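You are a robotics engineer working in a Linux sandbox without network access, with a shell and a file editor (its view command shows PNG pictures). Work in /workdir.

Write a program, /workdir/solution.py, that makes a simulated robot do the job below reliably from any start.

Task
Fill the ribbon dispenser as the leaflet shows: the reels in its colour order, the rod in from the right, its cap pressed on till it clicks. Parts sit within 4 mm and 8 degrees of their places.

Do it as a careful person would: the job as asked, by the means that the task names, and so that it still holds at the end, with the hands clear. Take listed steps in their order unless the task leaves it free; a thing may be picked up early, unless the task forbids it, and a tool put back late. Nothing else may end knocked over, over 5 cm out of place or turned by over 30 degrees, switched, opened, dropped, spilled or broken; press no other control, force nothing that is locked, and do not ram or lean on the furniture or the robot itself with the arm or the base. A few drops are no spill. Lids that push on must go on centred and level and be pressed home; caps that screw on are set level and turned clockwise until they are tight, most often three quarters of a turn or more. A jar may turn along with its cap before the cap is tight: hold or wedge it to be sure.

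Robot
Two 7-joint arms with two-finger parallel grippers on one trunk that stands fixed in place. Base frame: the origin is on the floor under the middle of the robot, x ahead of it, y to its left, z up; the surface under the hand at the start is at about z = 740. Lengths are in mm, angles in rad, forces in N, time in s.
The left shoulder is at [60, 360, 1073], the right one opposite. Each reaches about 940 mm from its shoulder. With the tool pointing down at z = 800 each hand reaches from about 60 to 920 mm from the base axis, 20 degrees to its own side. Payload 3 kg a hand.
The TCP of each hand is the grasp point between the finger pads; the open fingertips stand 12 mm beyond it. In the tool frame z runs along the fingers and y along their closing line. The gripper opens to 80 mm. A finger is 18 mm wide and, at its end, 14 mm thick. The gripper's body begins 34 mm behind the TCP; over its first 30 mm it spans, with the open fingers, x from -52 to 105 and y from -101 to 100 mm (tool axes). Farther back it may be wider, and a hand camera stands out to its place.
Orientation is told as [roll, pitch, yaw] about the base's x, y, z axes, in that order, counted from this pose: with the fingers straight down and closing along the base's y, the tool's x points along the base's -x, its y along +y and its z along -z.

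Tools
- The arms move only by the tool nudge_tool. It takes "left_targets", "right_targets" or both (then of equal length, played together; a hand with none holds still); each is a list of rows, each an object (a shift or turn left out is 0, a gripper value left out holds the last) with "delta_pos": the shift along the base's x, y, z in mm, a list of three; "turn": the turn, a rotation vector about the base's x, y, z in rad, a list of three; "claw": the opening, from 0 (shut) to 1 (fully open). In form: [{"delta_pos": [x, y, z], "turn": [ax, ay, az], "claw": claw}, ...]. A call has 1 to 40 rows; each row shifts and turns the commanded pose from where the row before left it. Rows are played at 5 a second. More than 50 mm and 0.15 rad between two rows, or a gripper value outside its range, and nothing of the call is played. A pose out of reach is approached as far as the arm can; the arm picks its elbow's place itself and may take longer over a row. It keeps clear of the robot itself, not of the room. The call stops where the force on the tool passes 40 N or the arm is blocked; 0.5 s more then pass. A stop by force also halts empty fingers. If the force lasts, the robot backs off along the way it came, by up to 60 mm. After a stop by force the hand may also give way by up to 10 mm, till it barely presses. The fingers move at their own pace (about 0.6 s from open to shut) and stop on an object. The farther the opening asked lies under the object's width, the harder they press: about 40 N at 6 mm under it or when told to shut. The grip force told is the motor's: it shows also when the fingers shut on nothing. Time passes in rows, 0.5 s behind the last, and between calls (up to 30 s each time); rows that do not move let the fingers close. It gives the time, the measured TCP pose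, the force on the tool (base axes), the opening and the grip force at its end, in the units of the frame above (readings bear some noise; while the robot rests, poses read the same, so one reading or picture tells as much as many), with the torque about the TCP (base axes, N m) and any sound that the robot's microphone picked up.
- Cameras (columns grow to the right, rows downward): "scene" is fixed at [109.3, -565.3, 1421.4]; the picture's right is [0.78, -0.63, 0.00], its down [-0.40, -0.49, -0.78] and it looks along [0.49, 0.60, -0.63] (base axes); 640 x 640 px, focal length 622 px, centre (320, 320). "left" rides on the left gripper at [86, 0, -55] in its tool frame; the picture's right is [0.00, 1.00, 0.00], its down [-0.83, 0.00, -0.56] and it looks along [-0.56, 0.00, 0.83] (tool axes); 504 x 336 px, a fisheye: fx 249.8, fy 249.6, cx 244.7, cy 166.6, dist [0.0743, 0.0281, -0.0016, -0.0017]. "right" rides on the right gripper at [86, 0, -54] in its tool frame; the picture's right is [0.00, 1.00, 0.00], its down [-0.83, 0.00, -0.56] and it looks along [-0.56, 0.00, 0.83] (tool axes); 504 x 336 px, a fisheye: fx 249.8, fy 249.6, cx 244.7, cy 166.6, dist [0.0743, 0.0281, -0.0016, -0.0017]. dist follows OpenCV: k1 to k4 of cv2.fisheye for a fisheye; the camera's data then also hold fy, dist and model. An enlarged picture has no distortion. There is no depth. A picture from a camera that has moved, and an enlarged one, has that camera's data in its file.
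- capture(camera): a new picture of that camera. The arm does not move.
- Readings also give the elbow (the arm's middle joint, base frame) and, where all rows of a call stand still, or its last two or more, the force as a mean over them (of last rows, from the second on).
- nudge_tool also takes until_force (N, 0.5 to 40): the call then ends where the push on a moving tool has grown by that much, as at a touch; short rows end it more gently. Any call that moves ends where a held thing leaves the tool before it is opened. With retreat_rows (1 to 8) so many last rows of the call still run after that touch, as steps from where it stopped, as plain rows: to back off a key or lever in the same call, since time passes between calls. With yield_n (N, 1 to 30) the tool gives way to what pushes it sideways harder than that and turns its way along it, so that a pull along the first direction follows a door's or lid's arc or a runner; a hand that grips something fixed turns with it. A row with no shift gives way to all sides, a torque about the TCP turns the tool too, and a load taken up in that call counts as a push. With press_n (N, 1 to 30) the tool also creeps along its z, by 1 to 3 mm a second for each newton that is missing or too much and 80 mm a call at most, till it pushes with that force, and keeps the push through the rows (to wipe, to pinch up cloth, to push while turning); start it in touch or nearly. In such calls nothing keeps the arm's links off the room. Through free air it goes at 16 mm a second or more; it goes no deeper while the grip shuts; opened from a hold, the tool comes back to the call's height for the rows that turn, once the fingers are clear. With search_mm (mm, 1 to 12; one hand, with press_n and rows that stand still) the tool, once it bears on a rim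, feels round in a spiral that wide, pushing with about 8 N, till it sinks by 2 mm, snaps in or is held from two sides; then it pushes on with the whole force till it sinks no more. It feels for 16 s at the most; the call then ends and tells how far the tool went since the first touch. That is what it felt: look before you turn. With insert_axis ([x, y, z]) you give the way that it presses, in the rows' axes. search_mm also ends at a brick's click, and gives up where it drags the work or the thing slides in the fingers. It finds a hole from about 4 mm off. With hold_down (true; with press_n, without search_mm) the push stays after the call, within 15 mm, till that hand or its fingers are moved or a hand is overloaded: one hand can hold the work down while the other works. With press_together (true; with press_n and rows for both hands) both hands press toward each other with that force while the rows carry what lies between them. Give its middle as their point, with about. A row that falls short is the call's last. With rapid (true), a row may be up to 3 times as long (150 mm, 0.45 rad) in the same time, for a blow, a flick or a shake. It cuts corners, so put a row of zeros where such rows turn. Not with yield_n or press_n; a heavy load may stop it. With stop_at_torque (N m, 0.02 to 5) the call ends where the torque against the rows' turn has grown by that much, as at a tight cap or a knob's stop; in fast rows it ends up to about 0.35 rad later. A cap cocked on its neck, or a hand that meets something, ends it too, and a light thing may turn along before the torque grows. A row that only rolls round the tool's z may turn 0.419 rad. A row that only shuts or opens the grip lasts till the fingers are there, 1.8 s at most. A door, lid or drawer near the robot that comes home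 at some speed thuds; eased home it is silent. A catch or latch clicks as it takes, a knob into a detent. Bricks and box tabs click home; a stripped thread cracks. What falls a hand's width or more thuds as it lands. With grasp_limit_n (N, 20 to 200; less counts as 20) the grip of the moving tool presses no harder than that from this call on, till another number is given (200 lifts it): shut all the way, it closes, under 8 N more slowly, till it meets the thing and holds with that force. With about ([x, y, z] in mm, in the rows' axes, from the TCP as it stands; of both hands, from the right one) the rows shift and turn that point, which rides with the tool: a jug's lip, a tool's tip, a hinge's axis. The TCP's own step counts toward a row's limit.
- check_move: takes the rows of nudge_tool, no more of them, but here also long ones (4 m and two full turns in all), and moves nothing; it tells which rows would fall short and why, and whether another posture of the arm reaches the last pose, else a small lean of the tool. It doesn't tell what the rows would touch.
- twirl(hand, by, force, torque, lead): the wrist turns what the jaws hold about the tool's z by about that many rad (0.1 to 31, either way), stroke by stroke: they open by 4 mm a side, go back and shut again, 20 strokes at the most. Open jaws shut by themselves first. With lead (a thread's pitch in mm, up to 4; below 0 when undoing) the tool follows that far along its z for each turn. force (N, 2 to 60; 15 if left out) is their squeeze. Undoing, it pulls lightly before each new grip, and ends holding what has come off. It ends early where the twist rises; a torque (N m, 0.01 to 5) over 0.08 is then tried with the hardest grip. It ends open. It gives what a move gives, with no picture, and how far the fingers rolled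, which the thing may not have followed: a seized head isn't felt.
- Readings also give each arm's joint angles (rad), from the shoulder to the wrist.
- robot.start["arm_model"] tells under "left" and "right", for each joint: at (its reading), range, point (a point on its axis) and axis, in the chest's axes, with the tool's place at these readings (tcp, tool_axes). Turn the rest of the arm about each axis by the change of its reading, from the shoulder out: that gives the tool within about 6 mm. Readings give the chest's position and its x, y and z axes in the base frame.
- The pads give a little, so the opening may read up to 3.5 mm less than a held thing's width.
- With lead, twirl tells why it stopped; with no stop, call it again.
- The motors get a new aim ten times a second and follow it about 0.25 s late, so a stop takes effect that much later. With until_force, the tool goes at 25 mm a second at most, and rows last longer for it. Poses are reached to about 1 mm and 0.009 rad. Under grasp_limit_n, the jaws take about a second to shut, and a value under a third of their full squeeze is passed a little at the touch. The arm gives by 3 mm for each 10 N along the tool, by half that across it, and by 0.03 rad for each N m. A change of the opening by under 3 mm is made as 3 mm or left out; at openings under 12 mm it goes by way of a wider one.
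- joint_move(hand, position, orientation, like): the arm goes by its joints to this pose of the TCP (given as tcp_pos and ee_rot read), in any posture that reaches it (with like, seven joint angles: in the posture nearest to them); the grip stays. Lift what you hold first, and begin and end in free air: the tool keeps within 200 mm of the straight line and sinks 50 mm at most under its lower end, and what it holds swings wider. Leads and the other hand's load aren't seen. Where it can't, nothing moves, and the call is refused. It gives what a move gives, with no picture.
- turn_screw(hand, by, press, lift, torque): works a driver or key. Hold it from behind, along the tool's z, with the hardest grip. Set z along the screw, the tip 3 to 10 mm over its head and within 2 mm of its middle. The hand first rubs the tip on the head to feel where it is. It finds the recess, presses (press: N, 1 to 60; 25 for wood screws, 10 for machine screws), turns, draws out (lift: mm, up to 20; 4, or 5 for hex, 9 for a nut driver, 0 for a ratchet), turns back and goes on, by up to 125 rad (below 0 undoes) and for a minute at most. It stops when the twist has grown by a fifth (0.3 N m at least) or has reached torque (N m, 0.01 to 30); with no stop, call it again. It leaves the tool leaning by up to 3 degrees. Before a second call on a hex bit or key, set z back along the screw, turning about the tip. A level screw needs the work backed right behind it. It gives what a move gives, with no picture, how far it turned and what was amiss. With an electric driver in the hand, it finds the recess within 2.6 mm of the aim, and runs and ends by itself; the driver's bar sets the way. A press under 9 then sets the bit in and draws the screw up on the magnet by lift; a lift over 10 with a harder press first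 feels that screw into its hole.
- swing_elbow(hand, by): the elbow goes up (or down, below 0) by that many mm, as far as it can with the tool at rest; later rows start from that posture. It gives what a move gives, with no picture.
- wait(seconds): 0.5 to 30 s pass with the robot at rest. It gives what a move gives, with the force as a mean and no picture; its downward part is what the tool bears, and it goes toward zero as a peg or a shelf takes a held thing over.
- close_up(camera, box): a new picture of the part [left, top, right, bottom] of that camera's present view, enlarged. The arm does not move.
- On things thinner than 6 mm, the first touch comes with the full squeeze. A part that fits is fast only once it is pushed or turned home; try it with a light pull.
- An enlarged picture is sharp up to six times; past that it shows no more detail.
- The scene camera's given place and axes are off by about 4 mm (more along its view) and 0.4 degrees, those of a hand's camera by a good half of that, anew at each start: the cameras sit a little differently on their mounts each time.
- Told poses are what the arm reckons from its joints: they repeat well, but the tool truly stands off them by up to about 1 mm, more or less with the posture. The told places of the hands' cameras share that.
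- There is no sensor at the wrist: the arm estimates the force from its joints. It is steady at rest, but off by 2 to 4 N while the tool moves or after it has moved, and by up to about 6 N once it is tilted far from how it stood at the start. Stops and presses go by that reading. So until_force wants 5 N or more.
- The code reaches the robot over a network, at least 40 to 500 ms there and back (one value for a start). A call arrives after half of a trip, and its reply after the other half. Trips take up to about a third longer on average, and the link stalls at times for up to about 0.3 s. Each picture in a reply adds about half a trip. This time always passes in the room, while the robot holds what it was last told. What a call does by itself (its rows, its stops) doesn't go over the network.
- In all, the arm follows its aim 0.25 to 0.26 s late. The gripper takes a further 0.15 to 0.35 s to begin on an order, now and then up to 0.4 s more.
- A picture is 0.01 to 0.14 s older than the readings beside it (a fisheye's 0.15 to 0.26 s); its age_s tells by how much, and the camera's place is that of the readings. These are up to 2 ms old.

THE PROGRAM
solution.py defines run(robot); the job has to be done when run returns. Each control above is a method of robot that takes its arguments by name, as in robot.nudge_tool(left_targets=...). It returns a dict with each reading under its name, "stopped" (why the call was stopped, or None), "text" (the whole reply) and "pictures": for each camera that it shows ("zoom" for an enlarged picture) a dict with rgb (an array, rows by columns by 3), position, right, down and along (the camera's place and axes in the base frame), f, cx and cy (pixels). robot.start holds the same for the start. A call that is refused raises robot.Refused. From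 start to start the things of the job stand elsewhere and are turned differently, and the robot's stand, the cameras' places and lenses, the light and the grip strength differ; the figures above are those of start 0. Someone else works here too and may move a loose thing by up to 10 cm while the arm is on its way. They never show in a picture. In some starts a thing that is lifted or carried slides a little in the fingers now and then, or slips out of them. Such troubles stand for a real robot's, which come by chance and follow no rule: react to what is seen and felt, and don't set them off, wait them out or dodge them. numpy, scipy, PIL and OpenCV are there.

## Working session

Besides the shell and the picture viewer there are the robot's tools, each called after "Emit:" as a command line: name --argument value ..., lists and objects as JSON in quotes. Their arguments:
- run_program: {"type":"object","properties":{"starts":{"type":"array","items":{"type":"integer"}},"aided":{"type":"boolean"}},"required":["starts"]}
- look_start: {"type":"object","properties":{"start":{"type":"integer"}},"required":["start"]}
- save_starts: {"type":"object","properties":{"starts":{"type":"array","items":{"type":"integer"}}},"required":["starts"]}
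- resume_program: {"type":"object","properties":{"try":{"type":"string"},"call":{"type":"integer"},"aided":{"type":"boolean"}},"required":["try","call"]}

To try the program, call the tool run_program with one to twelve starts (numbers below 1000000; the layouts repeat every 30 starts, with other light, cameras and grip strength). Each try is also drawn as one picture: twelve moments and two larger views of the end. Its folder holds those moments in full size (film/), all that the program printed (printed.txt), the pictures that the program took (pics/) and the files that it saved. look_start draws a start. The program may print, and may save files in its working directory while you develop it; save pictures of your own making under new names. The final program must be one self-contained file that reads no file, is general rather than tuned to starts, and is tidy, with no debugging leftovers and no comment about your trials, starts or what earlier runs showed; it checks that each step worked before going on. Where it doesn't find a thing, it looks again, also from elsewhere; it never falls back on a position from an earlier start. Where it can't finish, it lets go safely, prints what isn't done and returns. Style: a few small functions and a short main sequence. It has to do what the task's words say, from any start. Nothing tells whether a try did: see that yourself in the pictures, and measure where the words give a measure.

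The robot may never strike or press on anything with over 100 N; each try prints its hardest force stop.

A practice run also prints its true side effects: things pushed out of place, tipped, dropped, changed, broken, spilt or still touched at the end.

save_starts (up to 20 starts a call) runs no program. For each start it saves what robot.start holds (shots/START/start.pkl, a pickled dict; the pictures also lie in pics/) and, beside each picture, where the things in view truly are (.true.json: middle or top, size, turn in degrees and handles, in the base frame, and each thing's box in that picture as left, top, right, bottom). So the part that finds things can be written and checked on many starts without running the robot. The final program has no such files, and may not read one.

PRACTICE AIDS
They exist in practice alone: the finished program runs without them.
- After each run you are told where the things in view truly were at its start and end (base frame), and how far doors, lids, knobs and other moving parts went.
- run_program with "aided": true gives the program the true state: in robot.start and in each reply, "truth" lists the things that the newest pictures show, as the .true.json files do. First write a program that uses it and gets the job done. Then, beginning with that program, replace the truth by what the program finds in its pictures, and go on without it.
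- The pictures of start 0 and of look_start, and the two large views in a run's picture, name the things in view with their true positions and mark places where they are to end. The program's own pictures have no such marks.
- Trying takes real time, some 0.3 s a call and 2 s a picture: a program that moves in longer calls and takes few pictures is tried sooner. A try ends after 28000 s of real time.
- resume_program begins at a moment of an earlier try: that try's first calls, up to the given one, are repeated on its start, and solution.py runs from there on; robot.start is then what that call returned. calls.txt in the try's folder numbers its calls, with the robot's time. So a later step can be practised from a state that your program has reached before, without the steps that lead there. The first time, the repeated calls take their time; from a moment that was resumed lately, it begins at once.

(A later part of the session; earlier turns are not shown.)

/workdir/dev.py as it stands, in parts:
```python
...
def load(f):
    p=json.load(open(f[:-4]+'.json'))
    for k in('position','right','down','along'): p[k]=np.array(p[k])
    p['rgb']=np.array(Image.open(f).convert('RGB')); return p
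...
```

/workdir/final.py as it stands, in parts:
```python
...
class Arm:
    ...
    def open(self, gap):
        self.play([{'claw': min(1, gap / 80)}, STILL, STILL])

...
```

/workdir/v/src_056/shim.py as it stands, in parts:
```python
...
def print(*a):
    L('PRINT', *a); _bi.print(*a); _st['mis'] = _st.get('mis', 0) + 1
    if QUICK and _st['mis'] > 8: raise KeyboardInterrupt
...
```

View /workdir/v/m.png

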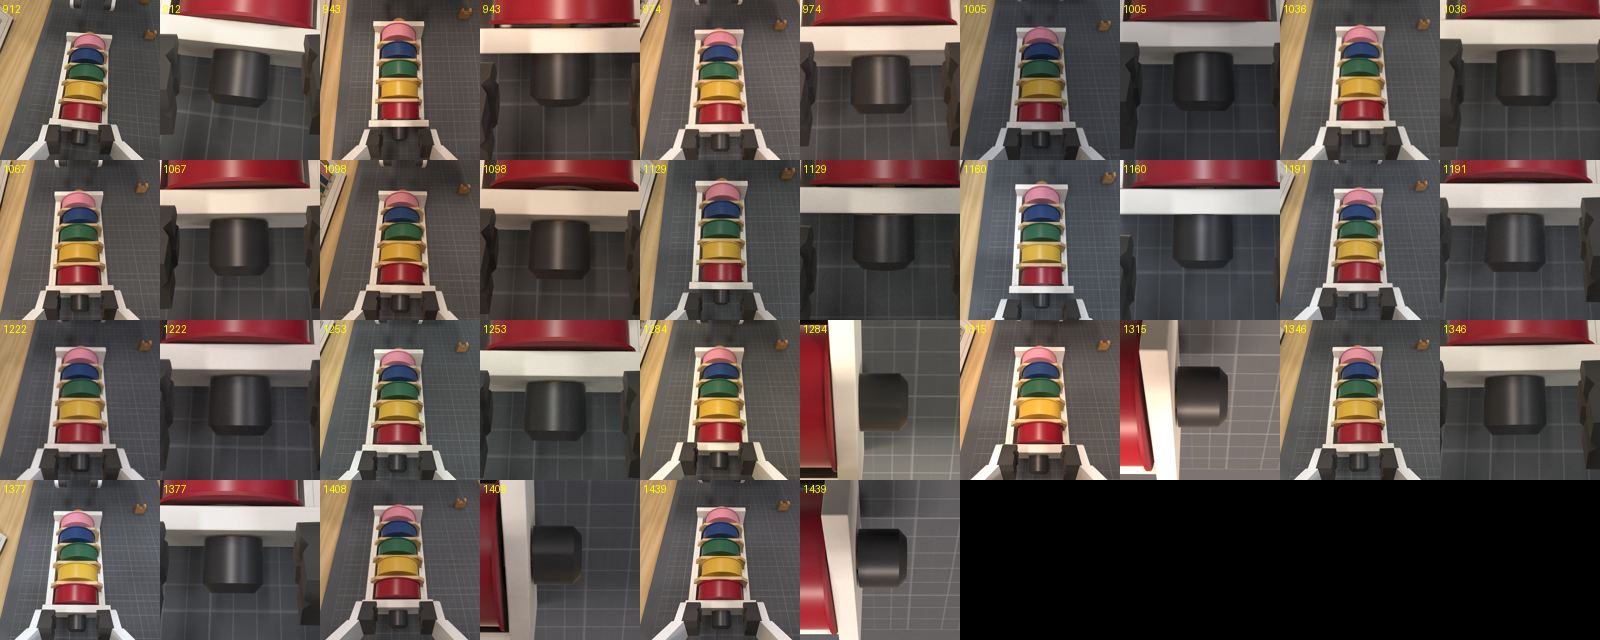

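View /workdir/runs/057_start974/film.png

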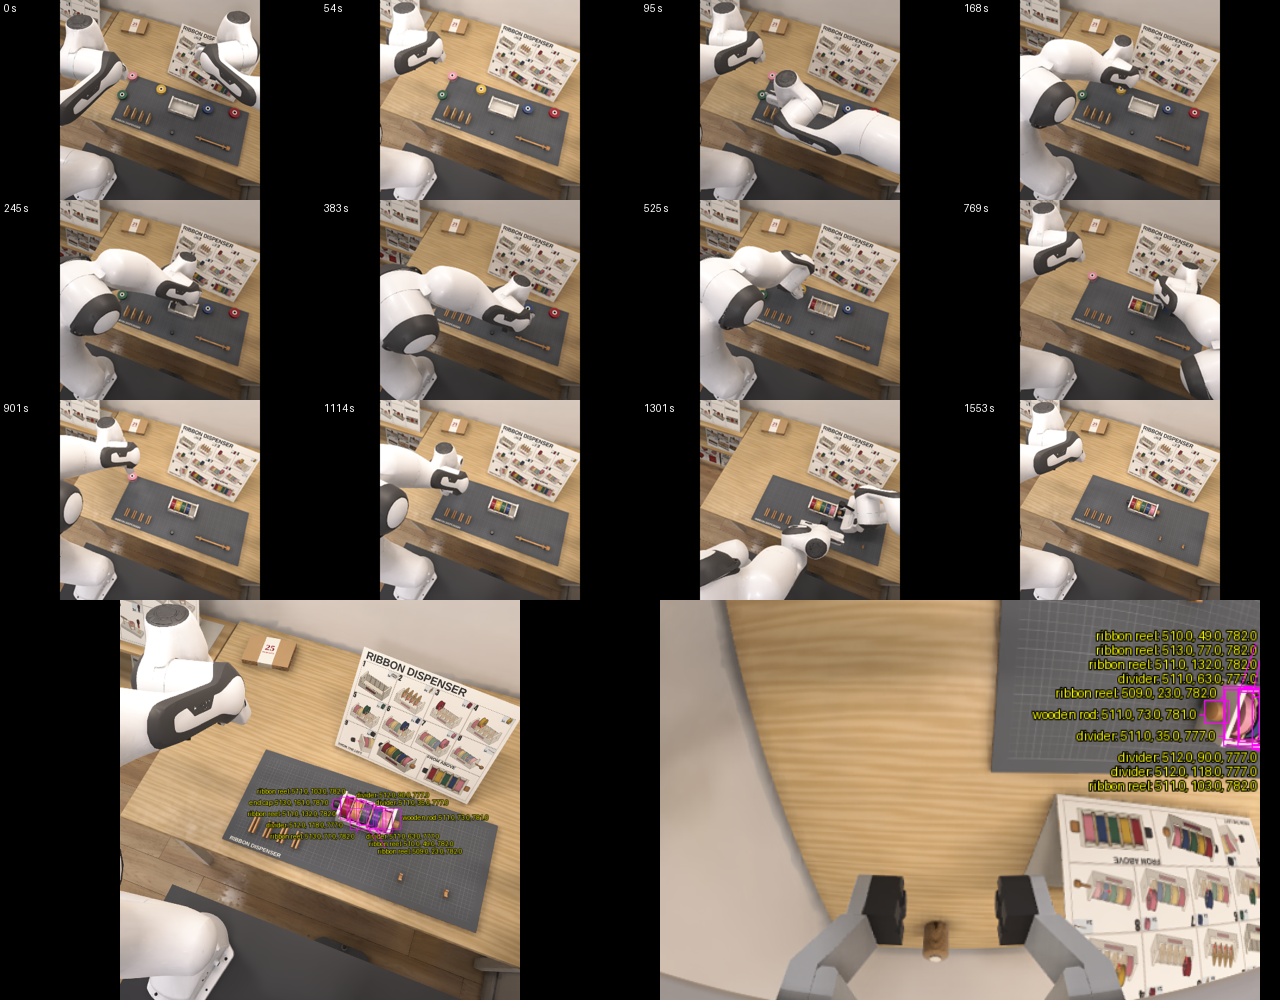

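```bash
cd /workdir && cat runs/041_start344/printed.txt; grep -n -B8 -A8 "cannot rise" runs/041_start344/log.txt | cut -c1-260 | head -40; python - <<'E'
import re
for r in ('056','057','058'):
    pass
import glob,collections
c=collections.Counter(); n=0; T=collections.Counter()
for d in sorted(glob.glob('runs/05[678]_start*')):
    L=[l.strip() for l in open(d+'/printed.txt') if l.startswith(('Mishap','While'))]
    for l in L: c[re.sub(r'(red|yellow|green|blue|pink) ','',l)]+=1
    n+=any('slipped' in l for l in L)
print(c,n)
E
```

```text
Mishap: the right hand cannot rise
Mishap: the cap slipped from the fingers
The dispenser is filled: red, yellow, green, blue, pink
137-[210 t345 cpu19] took red reel gap 55.4 [ 583.9 -195.7  763.8   -0.2  -27.9   -0.1]
138-[212 t350 cpu19] hold pic 212 reel red q 0.69 at [ 540.4 -220.8  796.6 -120.    -0.1   -0.5] moved 0.6 err [ 0.4 -0.8  0.6] (y-120.0 t90)
139-[212 t350 cpu19]   grip [-0.3  5.2  0.7 90.  61.4 -0.1] gap 55.4
140-[214 t356 cpu19] nudge_tool ['right_targets'] stopped in row 16 (right hand): the force on the tool changed by as much as was asked; the commanded pose now  ('right', [544.3, -222.0, 777.6], [1.1, 1.5, 2.9], 55.4)
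141-[214 t356 cpu19]   feel left 5.9 [-0.3  0.3  5.9] F [1.1 1.5 2.9]
142-[214 t356 cpu19] release [ 544.3 -222.   777.6  -29.8   61.4    0.1] F [1.1 1.5 2.9]
143-[216 t359 cpu19] locate red reel
144-[217 t360 cpu19] nudge_tool ['right_targets'] stopped in row 2 (right hand): the arm was blocked; the commanded pose is now the measured one ('right', [543.9, -221.1, 855.3], [2.3, 0.0, -0.9], 66.4)
145:[217 t360 cpu19] MISHAP in locate the right hand cannot rise
146:[217 t360 cpu19] MISHAP in fit the right hand cannot rise
147:[217 t360 cpu19] PRINT Mishap: the right hand cannot rise
148-[219 t362 cpu19] untwist left [-0.098, -0.155, -0.145, 2.386, -0.028, 0.909, -0.225] [-0.098, -0.155, -0.145, 2.386, -0.028, 0.909, -0.225] None
149-[221 t367 cpu19] untwist right [-0.728, 0.705, 0.974, 1.682, 0.187, 1.806, 0.853] [0.028, -0.192, 0.049, 2.426, 0.014, 0.908, 0.068] None
150-[221 t367 cpu19] locate red reel
151-[224 t370 cpu19] watch right ok pic 224 reel red q 0.84 at [ 538.7 -221.2  776.9 -119.9    8.     0.1] moved 1.9 err [-0.3 -0.2  0.9] (y-120.0 t90)
152-[225 t370 cpu19] PLAN red reel right hand [ 538.7 -221.2  804.9   60.     0.    -0. ] to [510.  131.3 810.5   0.2  -0.    0. ] final w 20
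153-[228 t377 cpu19] watch right ok pic 228 reel red q 0.84 at [ 539.  -221.5  777.    60.1   -2.    -0.1] moved 0.5 err [ 0.  -0.5  1. ] (y-120.0 t90)
154-[229 t378 cpu19]   aim [-0.1  0.4 -0. ] [ 0.2 -0.  -0.1]
155-[230 t382 cpu19]   feel left 0.0 [-0.3  0.6 -0.4] F [ 0.3 -0.7  1. ]
Counter({'Mishap: the reel slipped from the fingers': 11, 'Mishap: the divider slipped from the fingers': 6, 'Mishap: the cap has moved': 5, 'Mishap: the reel has moved': 4, 'Mishap: the cap slipped from the fingers': 3, 'Mishap: the fingers met something on the way to the reel': 2, 'Mishap: the right hand cannot rise': 1}) 10
```

```bash
cd /workdir && python - <<'E'
import pickle, numpy as np
np.set_printoptions(precision=2,suppress=True,linewidth=220)
for m in pickle.load(open('runs/041_start344/moves.pkl','rb')):
    if 210<=m[0]<=221 and m[1]=='right': print(m[0],len(m[2]),np.array(m[3]),np.array(m[4]),str(m[5])[:30],'F',np.array(m[7]),'elbow',np.array(m[9]),np.array(m[10]))
import glob
s=pickle.load(open(sorted(glob.glob('shots/*/start.pkl'))[0],'rb'))
print([j['range'] for j in s['arm_model']['right']['joints']] if 'joints' in s['arm_model']['right'] else s['arm_model']['right'])
E
grep -c "was blocked" runs/04[0-6]_start*/log.txt runs/05[2-4]_start*/log.txt | grep -v ":0"; ls runs/04[0-6]_start*/log.txt runs/05[2-4]_start*/log.txt | wc -l
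```

```text
210 4 [ 583.9 -195.7  763.8] [-0.   -0.49 -0.  ] None F [-0.1 -1.5 -0.4] elbow [ 310.9 -372.1 1282. ] [-0.17  0.63  0.37  2.15 -1.98  0.28  2.02]
211 24 [ 545.  -223.1  797.2] [ 0.01  1.08 -0.52] None F [ 3.   1.9 -0.3] elbow [ 348.1 -478.9 1171.9] [-0.58  1.07  0.77  1.64 -0.03  1.54  0.74]
213 3 [ 544.8 -222.1  797.5] [-0.01  1.08 -0.53] None F [1.5 0.1 0.6] elbow [ 348.1 -477.  1173.1] [-0.57  1.07  0.77  1.65 -0.03  1.53  0.75]
214 19 [ 544.3 -222.   777.6] [ 0.    1.07 -0.52] stopped in row 16 (right hand) F [1.1 1.5 2.9] elbow [ 352.1 -478.2 1159.9] [-0.56  1.11  0.76  1.63 -0.05  1.51  0.74]
215 3 [ 544.3 -222.   777.6] [ 0.    1.07 -0.52] None F [1.  1.3 2.4] elbow [ 352.1 -478.2 1159.9] [-0.56  1.11  0.76  1.63 -0.05  1.51  0.74]
216 4 [ 544.  -222.3  837.3] [ 0.    1.07 -0.52] None F [1.9 1.4 0.2] elbow [ 335.9 -478.9 1200.1] [-0.61  0.98  0.81  1.69  0.01  1.56  0.76]
217 8 [ 543.9 -221.1  855.3] [ 0.    1.07 -0.52] stopped in row 2 (right hand): F [ 2.3  0.  -0.9] elbow [ 330.9 -480.  1210. ] [-0.62  0.95  0.82  1.7   0.02  1.58  0.77]
220 7 [ 543.7 -221.3 1020.3] [ 0.    1.07 -0.52] None F [1.2 1.7 0.3] elbow [ 285. -469. 1283.] [-0.73  0.7   0.97  1.68  0.19  1.81  0.85]
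{'at': [0.2344, 0.11345, 0.09372, 1.88984, -0.01169, 1.1383, 0.33231], 'range': [[-2.86234, 2.86234], [-1.72788, 1.72788], [-2.86234, 2.86234], [0.10472, 3.03687], [-2.86234, 2.86234], [-0.57596, 3.12414], [-3.64774, 2.07694]], 'point': [[60.0, -360.0, 0.0], [60.0, -360.0, 0.0], [94.8, -351.7, 314.0], [172.4, -325.2, 304.7], [534.9, -201.0, 218.8], [534.9, -201.0, 218.8], [618.2, -172.3, 111.9]], 'axis': [[0.0, 0.0, 1.0], [-0.2323, 0.9726, 0.0], [0.11, 0.0263, 0.9936], [-0.3218, 0.9468, 0.0106], [0.8584, 0.2964, -0.4186], [-0.3264, 0.9452, 0.0], [0.0005, 0.0002, -1.0]], 'slides': [False, False, False, False, False, False, False], 'tcp': [618.2, -172.3, 11.9], 'tool_axes': [[-1.0, -0.0002, -0.0005], [-0.0002, 1.0, 0.0002], [0.0005, 0.0002, -1.0]]}
runs/041_start344/log.txt:1
30
```

```bash
cd /workdir && md5sum solution.py runs/056_start540/solution.py runs/057_start974/solution.py runs/058_start1439/solution.py && grep -n -E "INJECT|RESUME|truth|pickle|open\(['\"]|[Tt]rial|earlier|start [0-9]" solution.py; grep -n "  # " solution.py | cut -c1-150; tail -15 solution.py
```

```text
2922f36723f3fc2e31dcce21053b6a72  solution.py
2922f36723f3fc2e31dcce21053b6a72  runs/056_start540/solution.py
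2922f36723f3fc2e31dcce21053b6a72  runs/057_start974/solution.py
2922f36723f3fc2e31dcce21053b6a72  runs/058_start1439/solution.py
661:MID_REACH = frame(600, 0, MAT_HEIGHT)  # The search for a thing that has not been seen yet spreads out from here.
713:        self.mat = Shape([block((0, 1200), (-900, 900), (0, 2000))], spacing=2000)  # Anywhere, till it is seen.
976:    if part in bench.dividers and part.pose[2, 2] < -.9:  # Upside down, it is turned onto its side first.
1014:    for tilt in -28, 28:  # From one side a glint may hide it.
1117:    bench.travel(arm, bench.box.pose @ frame(x=-85) @ HOVER @ seat @ inv(part.local))  # Not over the other parts.
1127:            return arm.move(frame(y=-35) @ arm.pose)  # Seen edge-on, its depth would hardly show.
1168:        else:  # If the rod has edged the hole aside, following the hole would drag the box on and on.
1187:    hold_at(bench, arm, frame(-80, 20, 15) @ before)  # Round the box, not over it.
1204:            if arm.clicked or arm.feel(ready, 1, 12) > 13:  # If no click is heard, a light pull tells.
1261:    if part.fast:  # A cap that has clicked is either on the rod or has fallen well away from it.
1277:        if spot is goal and part is bench.rod:  # With the rod before its hole, this hand will not see the box.

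def run(robot):
    bench = Bench(robot)
    try:
        order = persist(bench, 3, lambda: survey(bench))
        dividers = sorted(bench.dividers, key=lambda divider: norm(divider.middle - bench.box.middle))
        jobs = [(divider, slot, lower_in) for divider, slot in zip(dividers, SLOTS)]
        jobs += [(bench.reels[colour], bay, lower_in) for colour, bay in zip(order, BAYS)]
        jobs += [(bench.rod, frame(y=-WALL - 9, z=AXLE), thread_in), (bench.cap, frame(y=WALL + 9, z=AXLE), press_on)]
        while left := [job for job in jobs if not job[0].done]:
            persist(bench, 10, lambda: fit(bench, *left[0]))
        print('The dispenser is filled:', ', '.join(order))
    except Mishap:
        print('Not put in:', ', '.join(part.name for part in bench.parts[2:] if not part.done))
    withdraw(bench)
```

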